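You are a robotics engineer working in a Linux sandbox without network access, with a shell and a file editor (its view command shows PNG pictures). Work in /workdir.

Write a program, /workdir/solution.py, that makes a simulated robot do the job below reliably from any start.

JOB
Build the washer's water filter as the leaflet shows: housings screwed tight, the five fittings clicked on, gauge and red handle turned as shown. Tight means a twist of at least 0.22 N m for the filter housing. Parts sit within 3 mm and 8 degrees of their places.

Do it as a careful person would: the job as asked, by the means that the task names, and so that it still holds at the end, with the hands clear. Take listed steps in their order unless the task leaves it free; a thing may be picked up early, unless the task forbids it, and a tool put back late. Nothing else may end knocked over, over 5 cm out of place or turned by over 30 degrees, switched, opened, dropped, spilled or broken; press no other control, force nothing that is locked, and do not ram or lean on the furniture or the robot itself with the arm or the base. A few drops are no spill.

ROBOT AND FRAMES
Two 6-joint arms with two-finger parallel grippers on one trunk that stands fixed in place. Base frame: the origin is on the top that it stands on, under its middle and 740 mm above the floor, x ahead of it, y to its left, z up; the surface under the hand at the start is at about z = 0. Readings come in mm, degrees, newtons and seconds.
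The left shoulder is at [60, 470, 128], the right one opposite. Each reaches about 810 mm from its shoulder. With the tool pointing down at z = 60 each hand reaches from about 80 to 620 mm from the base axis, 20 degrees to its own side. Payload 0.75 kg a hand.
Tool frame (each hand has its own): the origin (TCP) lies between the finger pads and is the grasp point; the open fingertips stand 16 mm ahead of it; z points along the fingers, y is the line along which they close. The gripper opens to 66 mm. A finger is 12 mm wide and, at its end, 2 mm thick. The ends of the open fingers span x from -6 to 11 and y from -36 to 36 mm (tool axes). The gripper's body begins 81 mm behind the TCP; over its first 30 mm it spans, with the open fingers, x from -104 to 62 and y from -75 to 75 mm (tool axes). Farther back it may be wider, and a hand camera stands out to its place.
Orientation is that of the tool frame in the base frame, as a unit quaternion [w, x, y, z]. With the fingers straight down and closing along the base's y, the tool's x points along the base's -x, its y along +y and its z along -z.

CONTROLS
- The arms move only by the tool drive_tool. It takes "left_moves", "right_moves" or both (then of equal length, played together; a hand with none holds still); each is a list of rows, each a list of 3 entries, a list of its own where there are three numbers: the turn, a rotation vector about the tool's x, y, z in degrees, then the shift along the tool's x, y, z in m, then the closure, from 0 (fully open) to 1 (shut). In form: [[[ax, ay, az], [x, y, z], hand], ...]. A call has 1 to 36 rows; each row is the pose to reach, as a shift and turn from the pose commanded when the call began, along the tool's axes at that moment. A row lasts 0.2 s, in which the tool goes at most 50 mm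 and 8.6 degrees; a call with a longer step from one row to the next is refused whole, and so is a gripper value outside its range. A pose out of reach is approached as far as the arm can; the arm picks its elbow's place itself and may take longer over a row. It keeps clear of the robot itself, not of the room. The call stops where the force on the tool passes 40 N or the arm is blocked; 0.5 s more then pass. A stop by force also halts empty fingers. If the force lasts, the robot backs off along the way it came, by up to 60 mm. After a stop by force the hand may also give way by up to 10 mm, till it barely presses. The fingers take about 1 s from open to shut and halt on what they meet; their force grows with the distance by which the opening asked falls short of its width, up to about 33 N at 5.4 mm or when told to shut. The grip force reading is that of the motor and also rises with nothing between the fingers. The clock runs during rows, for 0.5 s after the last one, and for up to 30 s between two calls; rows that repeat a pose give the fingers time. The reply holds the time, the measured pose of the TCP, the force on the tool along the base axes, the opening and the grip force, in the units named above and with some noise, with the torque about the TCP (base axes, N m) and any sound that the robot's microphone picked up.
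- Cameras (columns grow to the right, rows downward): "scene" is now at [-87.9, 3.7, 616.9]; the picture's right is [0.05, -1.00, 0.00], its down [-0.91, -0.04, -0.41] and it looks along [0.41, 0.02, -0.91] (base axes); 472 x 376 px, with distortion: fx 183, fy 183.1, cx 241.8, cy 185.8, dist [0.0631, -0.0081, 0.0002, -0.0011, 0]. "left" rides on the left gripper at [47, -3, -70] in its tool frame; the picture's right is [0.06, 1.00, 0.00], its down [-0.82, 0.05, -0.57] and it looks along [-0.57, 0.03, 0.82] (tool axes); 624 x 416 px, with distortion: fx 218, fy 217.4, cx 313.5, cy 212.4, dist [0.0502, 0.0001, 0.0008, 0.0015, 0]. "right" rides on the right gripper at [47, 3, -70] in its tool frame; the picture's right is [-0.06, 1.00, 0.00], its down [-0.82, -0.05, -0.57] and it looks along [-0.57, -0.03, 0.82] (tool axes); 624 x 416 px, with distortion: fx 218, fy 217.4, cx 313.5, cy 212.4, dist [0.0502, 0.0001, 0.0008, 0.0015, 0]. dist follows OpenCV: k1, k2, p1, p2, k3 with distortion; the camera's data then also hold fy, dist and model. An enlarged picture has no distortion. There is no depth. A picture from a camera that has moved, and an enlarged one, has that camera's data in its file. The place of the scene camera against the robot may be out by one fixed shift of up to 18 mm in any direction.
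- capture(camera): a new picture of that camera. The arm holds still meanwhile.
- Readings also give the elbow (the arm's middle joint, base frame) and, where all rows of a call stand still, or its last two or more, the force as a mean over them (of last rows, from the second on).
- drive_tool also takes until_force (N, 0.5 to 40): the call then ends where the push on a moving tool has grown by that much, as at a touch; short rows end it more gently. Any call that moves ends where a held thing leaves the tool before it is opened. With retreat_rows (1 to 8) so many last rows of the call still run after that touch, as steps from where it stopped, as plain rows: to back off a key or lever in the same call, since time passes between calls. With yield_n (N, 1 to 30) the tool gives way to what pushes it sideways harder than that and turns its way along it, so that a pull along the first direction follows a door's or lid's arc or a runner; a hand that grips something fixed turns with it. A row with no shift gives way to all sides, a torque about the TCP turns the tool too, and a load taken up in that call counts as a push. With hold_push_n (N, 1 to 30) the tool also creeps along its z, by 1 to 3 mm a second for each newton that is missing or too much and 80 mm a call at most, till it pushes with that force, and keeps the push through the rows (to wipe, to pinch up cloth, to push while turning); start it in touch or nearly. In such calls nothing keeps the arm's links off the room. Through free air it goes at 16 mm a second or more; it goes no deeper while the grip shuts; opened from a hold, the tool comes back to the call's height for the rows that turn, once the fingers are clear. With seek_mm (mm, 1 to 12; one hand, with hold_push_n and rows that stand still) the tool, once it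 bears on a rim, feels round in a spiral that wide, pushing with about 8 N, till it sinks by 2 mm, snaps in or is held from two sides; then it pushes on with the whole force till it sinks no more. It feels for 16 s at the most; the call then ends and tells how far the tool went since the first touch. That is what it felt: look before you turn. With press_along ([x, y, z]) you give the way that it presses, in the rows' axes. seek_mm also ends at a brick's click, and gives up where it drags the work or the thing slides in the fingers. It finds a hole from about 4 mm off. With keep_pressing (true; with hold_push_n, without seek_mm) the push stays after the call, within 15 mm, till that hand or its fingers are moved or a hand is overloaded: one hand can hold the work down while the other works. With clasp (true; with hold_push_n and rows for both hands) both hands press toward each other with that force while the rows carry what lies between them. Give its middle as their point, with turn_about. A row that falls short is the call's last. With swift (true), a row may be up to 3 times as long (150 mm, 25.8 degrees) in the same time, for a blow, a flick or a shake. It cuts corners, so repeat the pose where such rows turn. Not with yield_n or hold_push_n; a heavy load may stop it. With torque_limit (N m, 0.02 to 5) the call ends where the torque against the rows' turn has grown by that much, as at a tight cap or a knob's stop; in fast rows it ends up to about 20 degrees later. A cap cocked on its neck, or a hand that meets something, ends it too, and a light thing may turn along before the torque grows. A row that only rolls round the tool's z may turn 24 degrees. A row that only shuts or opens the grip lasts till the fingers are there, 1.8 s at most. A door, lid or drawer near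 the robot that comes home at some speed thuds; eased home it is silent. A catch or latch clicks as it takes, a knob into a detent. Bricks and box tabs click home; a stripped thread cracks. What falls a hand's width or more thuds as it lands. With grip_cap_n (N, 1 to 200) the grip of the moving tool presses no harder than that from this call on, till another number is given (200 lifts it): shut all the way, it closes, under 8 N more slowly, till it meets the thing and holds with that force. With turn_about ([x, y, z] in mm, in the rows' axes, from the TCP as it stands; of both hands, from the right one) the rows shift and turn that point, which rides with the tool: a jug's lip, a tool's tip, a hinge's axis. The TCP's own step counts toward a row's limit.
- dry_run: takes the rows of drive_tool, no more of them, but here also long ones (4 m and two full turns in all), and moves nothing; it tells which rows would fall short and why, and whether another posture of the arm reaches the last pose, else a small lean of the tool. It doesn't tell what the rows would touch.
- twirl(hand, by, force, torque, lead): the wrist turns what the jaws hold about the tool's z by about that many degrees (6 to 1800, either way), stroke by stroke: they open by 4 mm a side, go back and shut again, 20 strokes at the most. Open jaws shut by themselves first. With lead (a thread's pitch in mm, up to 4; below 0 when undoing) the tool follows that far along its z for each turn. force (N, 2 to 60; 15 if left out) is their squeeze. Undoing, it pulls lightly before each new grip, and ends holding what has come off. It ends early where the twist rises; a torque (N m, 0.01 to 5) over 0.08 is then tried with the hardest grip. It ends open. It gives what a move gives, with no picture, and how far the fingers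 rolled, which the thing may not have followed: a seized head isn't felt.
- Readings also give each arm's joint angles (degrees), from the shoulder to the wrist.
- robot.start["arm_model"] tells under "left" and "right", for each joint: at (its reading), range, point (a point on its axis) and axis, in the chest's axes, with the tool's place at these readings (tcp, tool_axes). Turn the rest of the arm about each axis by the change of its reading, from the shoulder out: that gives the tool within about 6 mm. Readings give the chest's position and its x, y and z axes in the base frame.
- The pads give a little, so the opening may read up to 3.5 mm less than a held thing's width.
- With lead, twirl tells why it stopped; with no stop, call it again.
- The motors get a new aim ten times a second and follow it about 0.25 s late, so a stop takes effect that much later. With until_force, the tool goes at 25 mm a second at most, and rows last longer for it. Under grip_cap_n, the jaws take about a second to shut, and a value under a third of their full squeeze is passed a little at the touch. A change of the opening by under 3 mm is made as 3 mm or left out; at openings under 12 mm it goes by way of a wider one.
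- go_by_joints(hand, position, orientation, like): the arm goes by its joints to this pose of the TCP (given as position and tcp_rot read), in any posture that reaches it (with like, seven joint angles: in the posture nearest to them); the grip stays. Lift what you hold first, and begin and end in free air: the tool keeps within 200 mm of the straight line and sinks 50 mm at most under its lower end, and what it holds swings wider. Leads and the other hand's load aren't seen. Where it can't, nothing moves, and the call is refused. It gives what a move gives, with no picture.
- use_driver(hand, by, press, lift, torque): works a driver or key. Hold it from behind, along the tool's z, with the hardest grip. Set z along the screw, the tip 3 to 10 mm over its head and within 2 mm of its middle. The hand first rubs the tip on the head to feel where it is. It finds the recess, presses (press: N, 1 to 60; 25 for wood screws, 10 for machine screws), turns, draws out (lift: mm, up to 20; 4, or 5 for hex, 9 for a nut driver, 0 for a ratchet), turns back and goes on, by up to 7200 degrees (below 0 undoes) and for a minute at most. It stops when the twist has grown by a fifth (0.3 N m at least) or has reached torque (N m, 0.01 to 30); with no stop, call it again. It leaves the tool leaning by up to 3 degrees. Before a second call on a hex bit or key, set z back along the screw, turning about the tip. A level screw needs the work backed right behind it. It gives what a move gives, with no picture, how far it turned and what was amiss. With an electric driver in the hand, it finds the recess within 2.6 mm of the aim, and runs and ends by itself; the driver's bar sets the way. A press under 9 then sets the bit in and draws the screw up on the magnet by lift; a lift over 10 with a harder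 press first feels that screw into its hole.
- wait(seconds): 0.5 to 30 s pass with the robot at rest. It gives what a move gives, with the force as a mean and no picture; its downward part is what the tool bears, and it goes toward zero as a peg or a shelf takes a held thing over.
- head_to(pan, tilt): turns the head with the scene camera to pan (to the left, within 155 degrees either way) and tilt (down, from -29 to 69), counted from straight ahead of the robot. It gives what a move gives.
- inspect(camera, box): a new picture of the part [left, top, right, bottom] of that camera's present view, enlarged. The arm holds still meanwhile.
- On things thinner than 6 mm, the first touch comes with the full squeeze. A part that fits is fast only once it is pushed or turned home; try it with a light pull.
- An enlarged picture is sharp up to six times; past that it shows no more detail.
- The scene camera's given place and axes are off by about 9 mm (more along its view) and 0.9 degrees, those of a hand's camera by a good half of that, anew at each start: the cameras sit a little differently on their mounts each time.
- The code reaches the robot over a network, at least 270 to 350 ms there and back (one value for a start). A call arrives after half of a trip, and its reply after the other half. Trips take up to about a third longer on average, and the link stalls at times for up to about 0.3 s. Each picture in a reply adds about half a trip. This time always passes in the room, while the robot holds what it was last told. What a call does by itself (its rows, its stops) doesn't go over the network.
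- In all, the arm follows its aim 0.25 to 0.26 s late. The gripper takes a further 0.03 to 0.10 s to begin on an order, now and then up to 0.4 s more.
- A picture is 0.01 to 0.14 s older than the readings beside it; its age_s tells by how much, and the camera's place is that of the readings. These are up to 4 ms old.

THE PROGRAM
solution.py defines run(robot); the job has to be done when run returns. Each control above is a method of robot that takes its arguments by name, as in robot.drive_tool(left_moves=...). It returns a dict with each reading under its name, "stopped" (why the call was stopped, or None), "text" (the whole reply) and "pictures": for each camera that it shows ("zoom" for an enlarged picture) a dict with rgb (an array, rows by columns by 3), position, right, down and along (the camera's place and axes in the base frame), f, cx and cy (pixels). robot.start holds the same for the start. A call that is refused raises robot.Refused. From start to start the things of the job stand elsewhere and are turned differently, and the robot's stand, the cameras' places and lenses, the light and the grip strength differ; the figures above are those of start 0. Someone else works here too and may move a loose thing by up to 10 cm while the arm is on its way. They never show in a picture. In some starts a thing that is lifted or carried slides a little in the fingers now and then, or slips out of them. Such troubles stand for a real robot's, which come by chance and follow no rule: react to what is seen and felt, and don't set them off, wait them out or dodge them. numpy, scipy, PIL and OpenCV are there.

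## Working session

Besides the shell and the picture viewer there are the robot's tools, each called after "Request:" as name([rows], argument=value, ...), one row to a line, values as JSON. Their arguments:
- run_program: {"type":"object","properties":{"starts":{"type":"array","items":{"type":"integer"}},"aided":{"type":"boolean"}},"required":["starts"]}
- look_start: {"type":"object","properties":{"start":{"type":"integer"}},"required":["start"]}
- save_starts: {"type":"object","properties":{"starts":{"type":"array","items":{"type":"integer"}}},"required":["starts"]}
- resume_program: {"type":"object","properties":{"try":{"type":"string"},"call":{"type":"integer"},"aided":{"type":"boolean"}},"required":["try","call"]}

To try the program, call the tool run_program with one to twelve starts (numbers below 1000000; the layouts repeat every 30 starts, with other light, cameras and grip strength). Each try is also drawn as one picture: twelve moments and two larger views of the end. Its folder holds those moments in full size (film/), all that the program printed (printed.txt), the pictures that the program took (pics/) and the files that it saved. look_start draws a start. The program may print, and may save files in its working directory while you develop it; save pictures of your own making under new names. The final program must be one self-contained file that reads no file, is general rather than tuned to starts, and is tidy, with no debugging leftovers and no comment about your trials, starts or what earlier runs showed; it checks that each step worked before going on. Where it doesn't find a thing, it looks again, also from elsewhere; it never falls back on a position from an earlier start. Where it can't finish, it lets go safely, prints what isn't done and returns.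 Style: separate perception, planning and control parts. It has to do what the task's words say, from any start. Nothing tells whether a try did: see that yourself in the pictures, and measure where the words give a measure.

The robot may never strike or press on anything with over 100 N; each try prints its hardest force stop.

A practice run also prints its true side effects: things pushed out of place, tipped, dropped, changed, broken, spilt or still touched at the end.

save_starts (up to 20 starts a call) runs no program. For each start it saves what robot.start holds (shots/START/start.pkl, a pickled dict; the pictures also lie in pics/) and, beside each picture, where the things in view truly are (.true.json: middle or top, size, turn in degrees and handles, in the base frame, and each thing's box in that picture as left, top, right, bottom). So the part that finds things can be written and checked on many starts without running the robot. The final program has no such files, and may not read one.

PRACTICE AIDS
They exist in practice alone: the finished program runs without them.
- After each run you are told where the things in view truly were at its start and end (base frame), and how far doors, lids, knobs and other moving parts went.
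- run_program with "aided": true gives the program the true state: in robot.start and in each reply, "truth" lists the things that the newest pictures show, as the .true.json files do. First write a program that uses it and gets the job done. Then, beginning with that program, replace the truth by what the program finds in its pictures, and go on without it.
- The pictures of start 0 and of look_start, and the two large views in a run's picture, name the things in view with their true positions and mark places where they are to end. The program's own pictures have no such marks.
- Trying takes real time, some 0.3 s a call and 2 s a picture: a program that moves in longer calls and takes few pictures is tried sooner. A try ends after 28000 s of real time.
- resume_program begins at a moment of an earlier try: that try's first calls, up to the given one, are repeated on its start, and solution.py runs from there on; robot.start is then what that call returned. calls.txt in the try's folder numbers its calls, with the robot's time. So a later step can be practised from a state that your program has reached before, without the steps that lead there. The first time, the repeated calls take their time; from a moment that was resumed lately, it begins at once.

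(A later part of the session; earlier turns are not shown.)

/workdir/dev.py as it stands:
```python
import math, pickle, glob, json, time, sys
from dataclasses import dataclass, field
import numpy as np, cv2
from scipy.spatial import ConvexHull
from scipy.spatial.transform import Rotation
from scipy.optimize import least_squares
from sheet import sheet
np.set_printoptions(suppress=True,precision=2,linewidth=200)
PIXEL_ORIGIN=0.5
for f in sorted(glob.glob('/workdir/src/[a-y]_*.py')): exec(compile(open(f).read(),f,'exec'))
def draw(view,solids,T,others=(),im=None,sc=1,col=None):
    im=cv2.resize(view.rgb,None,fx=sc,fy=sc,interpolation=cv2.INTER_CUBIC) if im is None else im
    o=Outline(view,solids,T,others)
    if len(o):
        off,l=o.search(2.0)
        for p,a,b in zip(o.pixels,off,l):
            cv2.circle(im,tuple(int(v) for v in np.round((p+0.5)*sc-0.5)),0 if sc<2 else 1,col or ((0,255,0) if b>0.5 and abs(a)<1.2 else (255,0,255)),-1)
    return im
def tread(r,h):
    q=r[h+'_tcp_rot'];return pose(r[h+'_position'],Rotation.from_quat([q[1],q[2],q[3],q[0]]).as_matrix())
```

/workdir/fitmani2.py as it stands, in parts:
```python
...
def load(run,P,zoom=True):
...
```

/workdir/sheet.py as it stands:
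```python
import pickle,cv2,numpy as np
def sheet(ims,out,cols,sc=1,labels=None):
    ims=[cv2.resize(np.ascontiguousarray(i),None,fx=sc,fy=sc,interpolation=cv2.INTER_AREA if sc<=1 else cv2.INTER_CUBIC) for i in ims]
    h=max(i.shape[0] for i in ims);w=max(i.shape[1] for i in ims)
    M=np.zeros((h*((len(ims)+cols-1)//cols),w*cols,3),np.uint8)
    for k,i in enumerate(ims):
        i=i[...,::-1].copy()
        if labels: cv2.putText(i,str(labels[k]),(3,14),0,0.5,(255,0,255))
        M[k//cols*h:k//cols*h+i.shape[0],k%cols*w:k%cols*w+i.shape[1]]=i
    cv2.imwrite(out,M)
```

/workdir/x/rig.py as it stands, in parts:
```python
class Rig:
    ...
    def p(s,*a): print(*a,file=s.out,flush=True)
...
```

Request:
run_program(starts=[1,2,3,4,5,8,10,11,12,16,18,19], aided=true)

```text
start 1: the program ran to its end; ended at 17 s after 16 calls; force stops 0; side effects: none; picture: runs/016_start1/film.png
truly, at the start (base frame, mm): filter manifold middle [217.0, -10.0, 34.0], turned -97.0 degrees; sealing collar middle [307.0, 243.0, 5.0], turned -8.0 degrees; sediment cartridge middle [388.0, -193.0, 46.0], turned 19.0 degrees; sealing collar middle [297.0, 393.0, 5.0], turned -102.0 degrees; carbon cartridge middle [365.0, -24.0, 46.0], turned 155.0 degrees; sealing collar middle [208.0, 395.0, 5.0], turned 114.0 degrees; resin cartridge middle [304.0, -385.0, 46.0], turned -159.0 degrees; filter housing middle [185.0, 245.0, 27.0], turned 178.0 degrees; filter housing middle [405.0, 173.0, 27.0], turned -80.0 degrees; filter housing middle [417.0, 368.0, 27.0], turned 165.0 degrees; inlet coupling middle [113.0, -287.0, 13.0], turned 178.0 degrees; outlet coupling middle [395.0, -436.0, 13.0], turned 33.0 degrees; valve handle middle [456.0, -190.0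, 12.0], turned -28.0 degrees; bleed cap middle [98.0, -202.0, 10.0], turned -115.0 degrees; pressure gauge middle [422.0, -303.0, 17.0], turned 136.0 degrees; filter leaflet middle [636.0, 137.0, 133.0], turned -97.0 degrees
truly, at the end (base frame, mm): filter manifold middle [217.0, -10.0, 34.0], turned -97.0 degrees; sealing collar middle [307.0, 243.0, 5.0], turned -8.0 degrees; sediment cartridge middle [388.0, -193.0, 46.0], turned 19.0 degrees; sealing collar middle [297.0, 393.0, 5.0], turned -102.0 degrees; carbon cartridge middle [365.0, -24.0, 46.0], turned 155.0 degrees; sealing collar middle [208.0, 395.0, 5.0], turned 114.0 degrees; resin cartridge middle [304.0, -385.0, 46.0], turned -159.0 degrees; filter housing middle [185.0, 245.0, 27.0], turned 178.0 degrees; filter housing middle [405.0, 173.0, 27.0], turned -80.0 degrees; filter housing middle [417.0, 368.0, 27.0], turned 165.0 degrees; inlet coupling middle [113.0, -287.0, 13.0], turned 178.0 degrees; outlet coupling middle [395.0, -436.0, 13.0], turned 33.0 degrees; valve handle middle [456.0, -190.0, 12.0], turned -28.0 degrees; bleed cap middle [98.0, -202.0, 10.0], turned -115.0 degrees; pressure gauge middle [422.0, -303.0, 17.0], turned 136.0 degrees

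start 2: the program ran to its end; ended at 17 s after 16 calls; force stops 0; side effects: none; picture: runs/016_start2/film.png
truly, at the start (base frame, mm): filter manifold middle [262.0, -61.0, 34.0], turned -83.0 degrees; sealing collar middle [344.0, 295.0, 5.0], turned 24.0 degrees; sediment cartridge middle [327.0, -316.0, 46.0], turned 91.0 degrees; sealing collar middle [156.0, 317.0, 5.0], turned 28.0 degrees; carbon cartridge middle [437.0, -181.0, 46.0], turned 114.0 degrees; sealing collar middle [472.0, -81.0, 5.0], turned -16.0 degrees; resin cartridge middle [327.0, -393.0, 46.0], turned 172.0 degrees; filter housing middle [416.0, 40.0, 27.0], turned 67.0 degrees; filter housing middle [435.0, 183.0, 27.0], turned 175.0 degrees; filter housing middle [112.0, 200.0, 27.0], turned 158.0 degrees; inlet coupling middle [483.0, -276.0, 13.0], turned 34.0 degrees; outlet coupling middle [239.0, -481.0, 13.0], turned -43.0 degrees; valve handle middle [124.0, -230.0, 12.0], turned 50.0 degrees; bleed cap middle [396.0, -347.0, 10.0], turned -74.0 degrees; pressure gauge middle [432.0, -425.0, 17.0], turned -81.0 degrees; filter leaflet middle [643.0, 28.0, 133.0], turned -83.0 degrees
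truly, at the end (base frame, mm): filter manifold middle [262.0, -61.0, 34.0], turned -83.0 degrees; sealing collar middle [344.0, 295.0, 5.0], turned 24.0 degrees; sediment cartridge middle [327.0, -316.0, 46.0], turned 91.0 degrees; sealing collar middle [156.0, 317.0, 5.0], turned 28.0 degrees; carbon cartridge middle [437.0, -181.0, 46.0], turned 114.0 degrees; sealing collar middle [472.0, -81.0, 5.0], turned -16.0 degrees; resin cartridge middle [327.0, -393.0, 46.0], turned 172.0 degrees; filter housing middle [416.0, 40.0, 27.0], turned 67.0 degrees; filter housing middle [435.0, 183.0, 27.0], turned 175.0 degrees; filter housing middle [112.0, 200.0, 27.0], turned 158.0 degrees; inlet coupling middle [483.0, -276.0, 13.0], turned 34.0 degrees; outlet coupling middle [239.0, -481.0, 13.0], turned -43.0 degrees; valve handle middle [124.0, -230.0, 12.0], turned 50.0 degrees; bleed cap middle [396.0, -347.0, 10.0], turned -74.0 degrees; pressure gauge middle [432.0, -425.0, 17.0], turned -81.0 degrees

start 3: the program ran to its end; ended at 18 s after 16 calls; force stops 0; side effects: none; picture: runs/016_start3/film.png
truly, at the start (base frame, mm): filter manifold middle [229.0, 99.0, 34.0], turned -91.0 degrees; sealing collar middle [212.0, 513.0, 5.0], turned -55.0 degrees; sediment cartridge middle [94.0, -36.0, 46.0], turned -151.0 degrees; sealing collar middle [263.0, 321.0, 5.0], turned -63.0 degrees; carbon cartridge middle [365.0, -63.0, 46.0], turned 22.0 degrees; sealing collar middle [403.0, 155.0, 5.0], turned -138.0 degrees; resin cartridge middle [412.0, -306.0, 46.0], turned -33.0 degrees; filter housing middle [410.0, 308.0, 27.0], turned 101.0 degrees; filter housing middle [354.0, 431.0, 27.0], turned -146.0 degrees; filter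 housing middle [162.0, 337.0, 27.0], turned 7.0 degrees; inlet coupling middle [390.0, 57.0, 13.0], turned -38.0 degrees; outlet coupling middle [-5.0, -281.0, 13.0], turned 101.0 degrees; valve handle middle [302.0, -138.0, 12.0], turned 148.0 degrees; bleed cap middle [174.0, -152.0, 10.0], turned 160.0 degrees; pressure gauge middle [255.0, -315.0, 17.0], turned 161.0 degrees; filter leaflet middle [625.0, 23.0, 133.0], turned -77.0 degrees
truly, at the end (base frame, mm): filter manifold middle [229.0, 99.0, 34.0], turned -91.0 degrees; sealing collar middle [212.0, 513.0, 5.0], turned -55.0 degrees; sediment cartridge middle [94.0, -36.0, 46.0], turned -151.0 degrees; sealing collar middle [263.0, 321.0, 5.0], turned -63.0 degrees; carbon cartridge middle [365.0, -63.0, 46.0], turned 22.0 degrees; sealing collar middle [403.0, 155.0, 5.0], turned -138.0 degrees; resin cartridge middle [412.0, -306.0, 46.0], turned -33.0 degrees; filter housing middle [410.0, 308.0, 27.0], turned 101.0 degrees; filter housing middle [354.0, 431.0, 27.0], turned -146.0 degrees; filter housing middle [162.0, 337.0, 27.0], turned 7.0 degrees; inlet coupling middle [390.0, 57.0, 13.0], turned -38.0 degrees; outlet coupling middle [-5.0, -281.0, 13.0], turned 101.0 degrees; valve handle middle [302.0, -138.0, 12.0], turned 148.0 degrees; bleed cap middle [174.0, -152.0, 10.0], turned 160.0 degrees; pressure gauge middle [255.0, -315.0, 17.0], turned 161.0 degrees

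start 4: the program ran to its end; ended at 18 s after 16 calls; force stops 0; side effects: none; picture: runs/016_start4/film.png
truly, at the start (base frame, mm): filter manifold middle [147.0, -10.0, 34.0], turned -95.0 degrees; sealing collar middle [342.0, -67.0, 5.0], turned 150.0 degrees; sediment cartridge middle [514.0, -326.0, 46.0], turned -159.0 degrees; sealing collar middle [240.0, 234.0, 5.0], turned 41.0 degrees; carbon cartridge middle [383.0, -220.0, 46.0], turned 44.0 degrees; sealing collar middle [106.0, 219.0, 5.0], turned 156.0 degrees; resin cartridge middle [325.0, -324.0, 46.0], turned 34.0 degrees; filter housing middle [373.0, 44.0, 27.0], turned -129.0 degrees; filter housing middle [376.0, 221.0, 27.0], turned 23.0 degrees; filter housing middle [221.0, 356.0, 27.0], turned 39.0 degrees; inlet coupling middle [286.0, -232.0, 13.0], turned 133.0 degrees; outlet coupling middle [343.0, -502.0, 13.0], turned -178.0 degrees; valve handle middle [513.0, -143.0, 12.0], turned 14.0 degrees; bleed cap middle [153.0, -227.0, 10.0], turned 176.0 degrees; pressure gauge middle [442.0, -314.0, 17.0], turned -17.0 degrees; filter leaflet middle [669.0, -155.0, 133.0], turned -95.0 degrees
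truly, at the end (base frame, mm): filter manifold middle [147.0, -10.0, 34.0], turned -95.0 degrees; sealing collar middle [342.0, -67.0, 5.0], turned 150.0 degrees; sediment cartridge middle [514.0, -326.0, 46.0], turned -159.0 degrees; sealing collar middle [240.0, 234.0, 5.0], turned 41.0 degrees; carbon cartridge middle [383.0, -220.0, 46.0], turned 44.0 degrees; sealing collar middle [106.0, 219.0, 5.0], turned 156.0 degrees; resin cartridge middle [325.0, -324.0, 46.0], turned 34.0 degrees; filter housing middle [373.0, 44.0, 27.0], turned -129.0 degrees; filter housing middle [376.0, 221.0, 27.0], turned 23.0 degrees; filter housing middle [221.0, 356.0, 27.0], turned 39.0 degrees; inlet coupling middle [286.0, -232.0, 13.0], turned 133.0 degrees; outlet coupling middle [343.0, -502.0, 13.0], turned -178.0 degrees; valve handle middle [513.0, -143.0, 12.0], turned 14.0 degrees; bleed cap middle [153.0, -227.0, 10.0], turned 176.0 degrees; pressure gauge middle [442.0, -314.0, 17.0], turned -17.0 degrees

start 5: the program ran to its end; ended at 18 s after 16 calls; force stops 0; side effects: none; picture: runs/016_start5/film.png
truly, at the start (base frame, mm): filter manifold middle [272.0, 35.0, 34.0], turned -92.0 degrees; sealing collar middle [66.0, 137.0, 5.0], turned 168.0 degrees; sediment cartridge middle [253.0, -319.0, 46.0], turned 7.0 degrees; sealing collar middle [178.0, 308.0, 5.0], turned -24.0 degrees; carbon cartridge middle [346.0, -191.0, 46.0], turned -102.0 degrees; sealing collar middle [467.0, -62.0, 5.0], turned 14.0 degrees; resin cartridge middle [388.0, -100.0, 46.0], turned -43.0 degrees; filter housing middle [298.0, 365.0, 27.0], turned 39.0 degrees; filter housing middle [540.0, 254.0, 27.0], turned 7.0 degrees; filter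 housing middle [439.0, 175.0, 27.0], turned 98.0 degrees; inlet coupling middle [385.0, 53.0, 13.0], turned 46.0 degrees; outlet coupling middle [143.0, -135.0, 13.0], turned 176.0 degrees; valve handle middle [404.0, -18.0, 12.0], turned -90.0 degrees; bleed cap middle [57.0, -189.0, 10.0], turned 72.0 degrees; pressure gauge middle [523.0, -166.0, 17.0], turned -80.0 degrees; filter leaflet middle [673.0, -48.0, 133.0], turned -89.0 degrees
truly, at the end (base frame, mm): filter manifold middle [272.0, 35.0, 34.0], turned -92.0 degrees; sealing collar middle [66.0, 137.0, 5.0], turned 168.0 degrees; sediment cartridge middle [253.0, -319.0, 46.0], turned 7.0 degrees; sealing collar middle [178.0, 308.0, 5.0], turned -24.0 degrees; carbon cartridge middle [346.0, -191.0, 46.0], turned -102.0 degrees; sealing collar middle [467.0, -62.0, 5.0], turned 14.0 degrees; resin cartridge middle [388.0, -100.0, 46.0], turned -43.0 degrees; filter housing middle [298.0, 365.0, 27.0], turned 39.0 degrees; filter housing middle [540.0, 254.0, 27.0], turned 7.0 degrees; filter housing middle [439.0, 175.0, 27.0], turned 98.0 degrees; inlet coupling middle [385.0, 53.0, 13.0], turned 46.0 degrees; outlet coupling middle [143.0, -135.0, 13.0], turned 176.0 degrees; valve handle middle [404.0, -18.0, 12.0], turned -90.0 degrees; bleed cap middle [57.0, -189.0, 10.0], turned 72.0 degrees; pressure gauge middle [523.0, -166.0, 17.0], turned -80.0 degrees

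start 8: the program ran to its end; ended at 15 s after 15 calls; force stops 0; side effects: none; picture: runs/016_start8/film.png
truly, at the start (base frame, mm): filter manifold middle [277.0, -76.0, 34.0], turned -90.0 degrees; sealing collar middle [426.0, 79.0, 5.0], turned -24.0 degrees; sediment cartridge middle [539.0, -365.0, 46.0], turned -109.0 degrees; sealing collar middle [188.0, 165.0, 5.0], turned -62.0 degrees; carbon cartridge middle [468.0, -294.0, 46.0], turned 94.0 degrees; sealing collar middle [466.0, 355.0, 5.0], turned -55.0 degrees; resin cartridge middle [395.0, -106.0, 46.0], turned 31.0 degrees; filter housing middle [409.0, 207.0, 27.0], turned 22.0 degrees; filter housing middle [279.0, 365.0, 27.0], turned 83.0 degrees; filter housing middle [290.0, 207.0, 27.0], turned 62.0 degrees; inlet coupling middle [396.0, -178.0, 13.0], turned 165.0 degrees; outlet coupling middle [137.0, -283.0, 13.0], turned 176.0 degrees; valve handle middle [386.0, -8.0, 12.0], turned -129.0 degrees; bleed cap middle [127.0, -325.0, 10.0], turned 78.0 degrees; pressure gauge middle [391.0, -333.0, 17.0], turned -39.0 degrees; filter leaflet middle [673.0, -33.0, 133.0], turned -100.0 degrees
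truly, at the end (base frame, mm): filter manifold middle [277.0, -76.0, 34.0], turned -90.0 degrees; sealing collar middle [426.0, 79.0, 5.0], turned -24.0 degrees; sediment cartridge middle [539.0, -365.0, 46.0], turned -109.0 degrees; sealing collar middle [188.0, 165.0, 5.0], turned -62.0 degrees; carbon cartridge middle [468.0, -294.0, 46.0], turned 94.0 degrees; sealing collar middle [466.0, 355.0, 5.0], turned -55.0 degrees; resin cartridge middle [395.0, -106.0, 46.0], turned 31.0 degrees; filter housing middle [409.0, 207.0, 27.0], turned 22.0 degrees; filter housing middle [279.0, 365.0, 27.0], turned 83.0 degrees; filter housing middle [290.0, 207.0, 27.0], turned 62.0 degrees; inlet coupling middle [396.0, -178.0, 13.0], turned 165.0 degrees; outlet coupling middle [137.0, -283.0, 13.0], turned 176.0 degrees; valve handle middle [386.0, -8.0, 12.0], turned -129.0 degrees; bleed cap middle [127.0, -325.0, 10.0], turned 78.0 degrees; pressure gauge middle [391.0, -333.0, 17.0], turned -39.0 degrees

start 10: the program ran to its end; ended at 16 s after 16 calls; force stops 0; side effects: none; picture: runs/016_start10/film.png
truly, at the start (base frame, mm): filter manifold middle [154.0, 10.0, 34.0], turned 82.0 degrees; sealing collar middle [190.0, 376.0, 5.0], turned -103.0 degrees; sediment cartridge middle [41.0, -243.0, 46.0], turned -9.0 degrees; sealing collar middle [325.0, 378.0, 5.0], turned 17.0 degrees; carbon cartridge middle [374.0, -346.0, 46.0], turned 75.0 degrees; sealing collar middle [90.0, 271.0, 5.0], turned 157.0 degrees; resin cartridge middle [291.0, -113.0, 46.0], turned 125.0 degrees; filter housing middle [385.0, -99.0, 27.0], turned -26.0 degrees; filter housing middle [351.0, 86.0, 27.0], turned -80.0 degrees; filter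 housing middle [261.0, 240.0, 27.0], turned 6.0 degrees; inlet coupling middle [205.0, -326.0, 13.0], turned 125.0 degrees; outlet coupling middle [363.0, -268.0, 13.0], turned -48.0 degrees; valve handle middle [105.0, -303.0, 12.0], turned -81.0 degrees; bleed cap middle [261.0, -418.0, 10.0], turned -30.0 degrees; pressure gauge middle [31.0, -308.0, 17.0], turned -33.0 degrees; filter leaflet middle [570.0, -101.0, 133.0], turned -86.0 degrees
truly, at the end (base frame, mm): filter manifold middle [154.0, 10.0, 34.0], turned 82.0 degrees; sealing collar middle [190.0, 376.0, 5.0], turned -103.0 degrees; sediment cartridge middle [41.0, -243.0, 46.0], turned -9.0 degrees; sealing collar middle [325.0, 378.0, 5.0], turned 17.0 degrees; carbon cartridge middle [374.0, -346.0, 46.0], turned 75.0 degrees; sealing collar middle [90.0, 271.0, 5.0], turned 157.0 degrees; resin cartridge middle [291.0, -113.0, 46.0], turned 125.0 degrees; filter housing middle [385.0, -99.0, 27.0], turned -26.0 degrees; filter housing middle [351.0, 86.0, 27.0], turned -80.0 degrees; filter housing middle [261.0, 240.0, 27.0], turned 6.0 degrees; inlet coupling middle [205.0, -326.0, 13.0], turned 125.0 degrees; outlet coupling middle [363.0, -268.0, 13.0], turned -48.0 degrees; valve handle middle [105.0, -303.0, 12.0], turned -81.0 degrees; bleed cap middle [261.0, -418.0, 10.0], turned -30.0 degrees; pressure gauge middle [31.0, -308.0, 17.0], turned -33.0 degrees

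start 11: the program ran to its end; ended at 17 s after 16 calls; force stops 0; side effects: none; picture: runs/016_start11/film.png
truly, at the start (base frame, mm): filter manifold middle [260.0, 1.0, 34.0], turned -94.0 degrees; sealing collar middle [351.0, 433.0, 5.0], turned -34.0 degrees; sediment cartridge middle [117.0, -294.0, 46.0], turned 24.0 degrees; sealing collar middle [277.0, 256.0, 5.0], turned -6.0 degrees; carbon cartridge middle [212.0, -463.0, 46.0], turned 13.0 degrees; sealing collar middle [402.0, 217.0, 5.0], turned -103.0 degrees; resin cartridge middle [444.0, -242.0, 46.0], turned 120.0 degrees; filter housing middle [101.0, 211.0, 27.0], turned 88.0 degrees; filter housing middle [439.0, 322.0, 27.0], turned -15.0 degrees; filter housing middle [452.0, -9.0, 27.0], turned -44.0 degrees; inlet coupling middle [118.0, -102.0, 13.0], turned -116.0 degrees; outlet coupling middle [130.0, -205.0, 13.0], turned 35.0 degrees; valve handle middle [400.0, -104.0, 12.0], turned -54.0 degrees; bleed cap middle [404.0, -334.0, 10.0], turned -166.0 degrees; pressure gauge middle [323.0, -340.0, 17.0], turned -82.0 degrees; filter leaflet middle [624.0, 98.0, 133.0], turned -90.0 degrees
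truly, at the end (base frame, mm): filter manifold middle [260.0, 1.0, 34.0], turned -94.0 degrees; sealing collar middle [351.0, 433.0, 5.0], turned -34.0 degrees; sediment cartridge middle [117.0, -294.0, 46.0], turned 24.0 degrees; sealing collar middle [277.0, 256.0, 5.0], turned -6.0 degrees; carbon cartridge middle [212.0, -463.0, 46.0], turned 13.0 degrees; sealing collar middle [402.0, 217.0, 5.0], turned -103.0 degrees; resin cartridge middle [444.0, -242.0, 46.0], turned 120.0 degrees; filter housing middle [101.0, 211.0, 27.0], turned 88.0 degrees; filter housing middle [439.0, 322.0, 27.0], turned -15.0 degrees; filter housing middle [452.0, -9.0, 27.0], turned -44.0 degrees; inlet coupling middle [118.0, -102.0, 13.0], turned -116.0 degrees; outlet coupling middle [130.0, -205.0, 13.0], turned 35.0 degrees; valve handle middle [400.0, -104.0, 12.0], turned -54.0 degrees; bleed cap middle [404.0, -334.0, 10.0], turned -166.0 degrees; pressure gauge middle [323.0, -340.0, 17.0], turned -82.0 degrees

start 12: the program ran to its end; ended at 17 s after 16 calls; force stops 0; side effects: none; picture: runs/016_start12/film.png
truly, at the start (base frame, mm): filter manifold middle [275.0, -72.0, 34.0], turned -97.0 degrees; sealing collar middle [426.0, 105.0, 5.0], turned 73.0 degrees; sediment cartridge middle [28.0, -115.0, 46.0], turned -170.0 degrees; sealing collar middle [408.0, 321.0, 5.0], turned 176.0 degrees; carbon cartridge middle [497.0, -110.0, 46.0], turned 174.0 degrees; sealing collar middle [424.0, 207.0, 5.0], turned -95.0 degrees; resin cartridge middle [465.0, -269.0, 46.0], turned 161.0 degrees; filter housing middle [288.0, 247.0, 27.0], turned 41.0 degrees; filter housing middle [481.0, -12.0, 27.0], turned -145.0 degrees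; filter housing middle [119.0, 141.0, 27.0], turned -46.0 degrees; inlet coupling middle [233.0, -399.0, 13.0], turned -20.0 degrees; outlet coupling middle [398.0, -71.0, 13.0], turned 84.0 degrees; valve handle middle [411.0, -201.0, 12.0], turned -80.0 degrees; bleed cap middle [350.0, -511.0, 10.0], turned -1.0 degrees; pressure gauge middle [125.0, -318.0, 17.0], turned 85.0 degrees; filter leaflet middle [676.0, 2.0, 133.0], turned -95.0 degrees
truly, at the end (base frame, mm): filter manifold middle [275.0, -72.0, 34.0], turned -97.0 degrees; sealing collar middle [426.0, 105.0, 5.0], turned 73.0 degrees; sediment cartridge middle [28.0, -115.0, 46.0], turned -170.0 degrees; sealing collar middle [408.0, 321.0, 5.0], turned 176.0 degrees; carbon cartridge middle [497.0, -110.0, 46.0], turned 174.0 degrees; sealing collar middle [424.0, 207.0, 5.0], turned -95.0 degrees; resin cartridge middle [465.0, -269.0, 46.0], turned 161.0 degrees; filter housing middle [288.0, 247.0, 27.0], turned 41.0 degrees; filter housing middle [481.0, -12.0, 27.0], turned -145.0 degrees; filter housing middle [119.0, 141.0, 27.0], turned -46.0 degrees; inlet coupling middle [233.0, -399.0, 13.0], turned -20.0 degrees; outlet coupling middle [398.0, -71.0, 13.0], turned 84.0 degrees; valve handle middle [411.0, -201.0, 12.0], turned -80.0 degrees; bleed cap middle [350.0, -511.0, 10.0], turned -1.0 degrees; pressure gauge middle [125.0, -318.0, 17.0], turned 85.0 degrees

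start 16: the program ran to its end; ended at 18 s after 16 calls; force stops 0; side effects: none; picture: runs/016_start16/film.png
truly, at the start (base frame, mm): filter manifold middle [169.0, -67.0, 34.0], turned 103.0 degrees; sealing collar middle [292.0, 343.0, 5.0], turned -121.0 degrees; sediment cartridge middle [420.0, -27.0, 46.0], turned 147.0 degrees; sealing collar middle [274.0, 223.0, 5.0], turned 75.0 degrees; carbon cartridge middle [318.0, 45.0, 46.0], turned -117.0 degrees; sealing collar middle [371.0, -111.0, 5.0], turned -164.0 degrees; resin cartridge middle [509.0, -126.0, 46.0], turned 59.0 degrees; filter housing middle [482.0, 307.0, 27.0], turned 38.0 degrees; filter housing middle [507.0, 169.0, 27.0], turned 112.0 degrees; filter housing middle [381.0, 162.0, 27.0], turned -157.0 degrees; inlet coupling middle [195.0, -391.0, 13.0], turned 29.0 degrees; outlet coupling middle [606.0, -250.0, 13.0], turned 100.0 degrees; valve handle middle [451.0, -235.0, 12.0], turned -36.0 degrees; bleed cap middle [366.0, -189.0, 10.0], turned -44.0 degrees; pressure gauge middle [302.0, -326.0, 17.0], turned 118.0 degrees; filter leaflet middle [677.0, 34.0, 133.0], turned -95.0 degrees
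truly, at the end (base frame, mm): filter manifold middle [169.0, -67.0, 34.0], turned 103.0 degrees; sealing collar middle [292.0, 343.0, 5.0], turned -121.0 degrees; sediment cartridge middle [420.0, -27.0, 46.0], turned 147.0 degrees; sealing collar middle [274.0, 223.0, 5.0], turned 75.0 degrees; carbon cartridge middle [318.0, 45.0, 46.0], turned -117.0 degrees; sealing collar middle [371.0, -111.0, 5.0], turned -164.0 degrees; resin cartridge middle [509.0, -126.0, 46.0], turned 59.0 degrees; filter housing middle [482.0, 307.0, 27.0], turned 38.0 degrees; filter housing middle [507.0, 169.0, 27.0], turned 112.0 degrees; filter housing middle [381.0, 162.0, 27.0], turned -157.0 degrees; inlet coupling middle [195.0, -391.0, 13.0], turned 29.0 degrees; outlet coupling middle [606.0, -250.0, 13.0], turned 100.0 degrees; valve handle middle [451.0, -235.0, 12.0], turned -36.0 degrees; bleed cap middle [366.0, -189.0, 10.0], turned -44.0 degrees; pressure gauge middle [302.0, -326.0, 17.0], turned 118.0 degrees

start 18: the program ran to its end; ended at 17 s after 16 calls; force stops 0; side effects: none; picture: runs/016_start18/film.png
truly, at the start (base frame, mm): filter manifold middle [245.0, 58.0, 34.0], turned -30.0 degrees; sealing collar middle [370.0, 265.0, 5.0], turned 58.0 degrees; sediment cartridge middle [226.0, -282.0, 46.0], turned 50.0 degrees; sealing collar middle [38.0, 319.0, 5.0], turned 171.0 degrees; carbon cartridge middle [432.0, -269.0, 46.0], turned -115.0 degrees; sealing collar middle [437.0, 465.0, 5.0], turned -178.0 degrees; resin cartridge middle [471.0, -2.0, 46.0], turned 65.0 degrees; filter housing middle [357.0, 374.0, 27.0], turned 88.0 degrees; filter housing middle [496.0, 321.0, 27.0], turned -93.0 degrees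; filter housing middle [163.0, 262.0, 27.0], turned 148.0 degrees; inlet coupling middle [423.0, -128.0, 13.0], turned -160.0 degrees; outlet coupling middle [483.0, -116.0, 13.0], turned 84.0 degrees; valve handle middle [328.0, -360.0, 12.0], turned -16.0 degrees; bleed cap middle [355.0, -261.0, 10.0], turned 158.0 degrees; pressure gauge middle [130.0, -216.0, 17.0], turned 135.0 degrees; filter leaflet middle [663.0, -61.0, 133.0], turned -81.0 degrees
truly, at the end (base frame, mm): filter manifold middle [245.0, 58.0, 34.0], turned -30.0 degrees; sealing collar middle [370.0, 265.0, 5.0], turned 58.0 degrees; sediment cartridge middle [226.0, -282.0, 46.0], turned 50.0 degrees; sealing collar middle [38.0, 319.0, 5.0], turned 171.0 degrees; carbon cartridge middle [432.0, -269.0, 46.0], turned -115.0 degrees; sealing collar middle [437.0, 465.0, 5.0], turned -178.0 degrees; resin cartridge middle [471.0, -2.0, 46.0], turned 65.0 degrees; filter housing middle [357.0, 374.0, 27.0], turned 88.0 degrees; filter housing middle [496.0, 321.0, 27.0], turned -93.0 degrees; filter housing middle [163.0, 262.0, 27.0], turned 148.0 degrees; inlet coupling middle [423.0, -128.0, 13.0], turned -160.0 degrees; outlet coupling middle [483.0, -116.0, 13.0], turned 84.0 degrees; valve handle middle [328.0, -360.0, 12.0], turned -16.0 degrees; bleed cap middle [355.0, -261.0, 10.0], turned 158.0 degrees; pressure gauge middle [130.0, -216.0, 17.0], turned 135.0 degrees

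start 19: the program ran to its end; ended at 17 s after 16 calls; force stops 0; side effects: none; picture: runs/016_start19/film.png
truly, at the start (base frame, mm): filter manifold middle [296.0, -66.0, 34.0], turned -90.0 degrees; sealing collar middle [413.0, 324.0, 5.0], turned -105.0 degrees; sediment cartridge middle [177.0, -288.0, 46.0], turned 105.0 degrees; sealing collar middle [455.0, 79.0, 5.0], turned -121.0 degrees; carbon cartridge middle [545.0, -264.0, 46.0], turned 88.0 degrees; sealing collar middle [141.0, 194.0, 5.0], turned -28.0 degrees; resin cartridge middle [90.0, -115.0, 46.0], turned 109.0 degrees; filter housing middle [234.0, 369.0, 27.0], turned 61.0 degrees; filter housing middle [512.0, -21.0, 27.0], turned 166.0 degrees; filter housing middle [296.0, 181.0, 27.0], turned 85.0 degrees; inlet coupling middle [410.0, -142.0, 13.0], turned -23.0 degrees; outlet coupling middle [452.0, -407.0, 13.0], turned 118.0 degrees; valve handle middle [415.0, -17.0, 12.0], turned 173.0 degrees; bleed cap middle [411.0, -196.0, 10.0], turned -39.0 degrees; pressure gauge middle [183.0, -211.0, 17.0], turned -89.0 degrees; filter leaflet middle [686.0, 54.0, 133.0], turned -87.0 degrees
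truly, at the end (base frame, mm): filter manifold middle [296.0, -66.0, 34.0], turned -90.0 degrees; sealing collar middle [413.0, 324.0, 5.0], turned -105.0 degrees; sediment cartridge middle [177.0, -288.0, 46.0], turned 105.0 degrees; sealing collar middle [455.0, 79.0, 5.0], turned -121.0 degrees; carbon cartridge middle [545.0, -264.0, 46.0], turned 88.0 degrees; sealing collar middle [141.0, 194.0, 5.0], turned -28.0 degrees; resin cartridge middle [90.0, -115.0, 46.0], turned 109.0 degrees; filter housing middle [234.0, 369.0, 27.0], turned 61.0 degrees; filter housing middle [512.0, -21.0, 27.0], turned 166.0 degrees; filter housing middle [296.0, 181.0, 27.0], turned 85.0 degrees; inlet coupling middle [410.0, -142.0, 13.0], turned -23.0 degrees; outlet coupling middle [452.0, -407.0, 13.0], turned 118.0 degrees; valve handle middle [415.0, -17.0, 12.0], turned 173.0 degrees; bleed cap middle [411.0, -196.0, 10.0], turned -39.0 degrees; pressure gauge middle [183.0, -211.0, 17.0], turned -89.0 degrees
```

```bash
cd /workdir
cat > t1.py <<'EOF'
from dev import *
S=[1,2,3,4,5,8,10,11,12,16,18,19]
D={n:pickle.load(open(f'runs/016_start{n}/data.pkl','rb')) for n in S}
sheet([D[n][0][0]['rgb'][:290] for n in S],'v/a.png',3,1,[str(n) for n in S])
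print([p['rgb'].shape for p in D[1][0]],[round(p['f']) for p in D[1][0]])
sheet([cv2.resize(D[n][0][9]['rgb'],(400,320)) for n in S],'v/b.png',4,1,[str(n) for n in S])
EOF
python3 t1.py
```

```text
[(376, 472, 3), (376, 472, 3), (376, 472, 3), (376, 472, 3), (376, 472, 3), (376, 472, 3), (376, 472, 3), (376, 472, 3), (376, 472, 3), (376, 472, 3)] [220, 556, 575, 573, 554, 714, 841, 839, 714, 1566]
```

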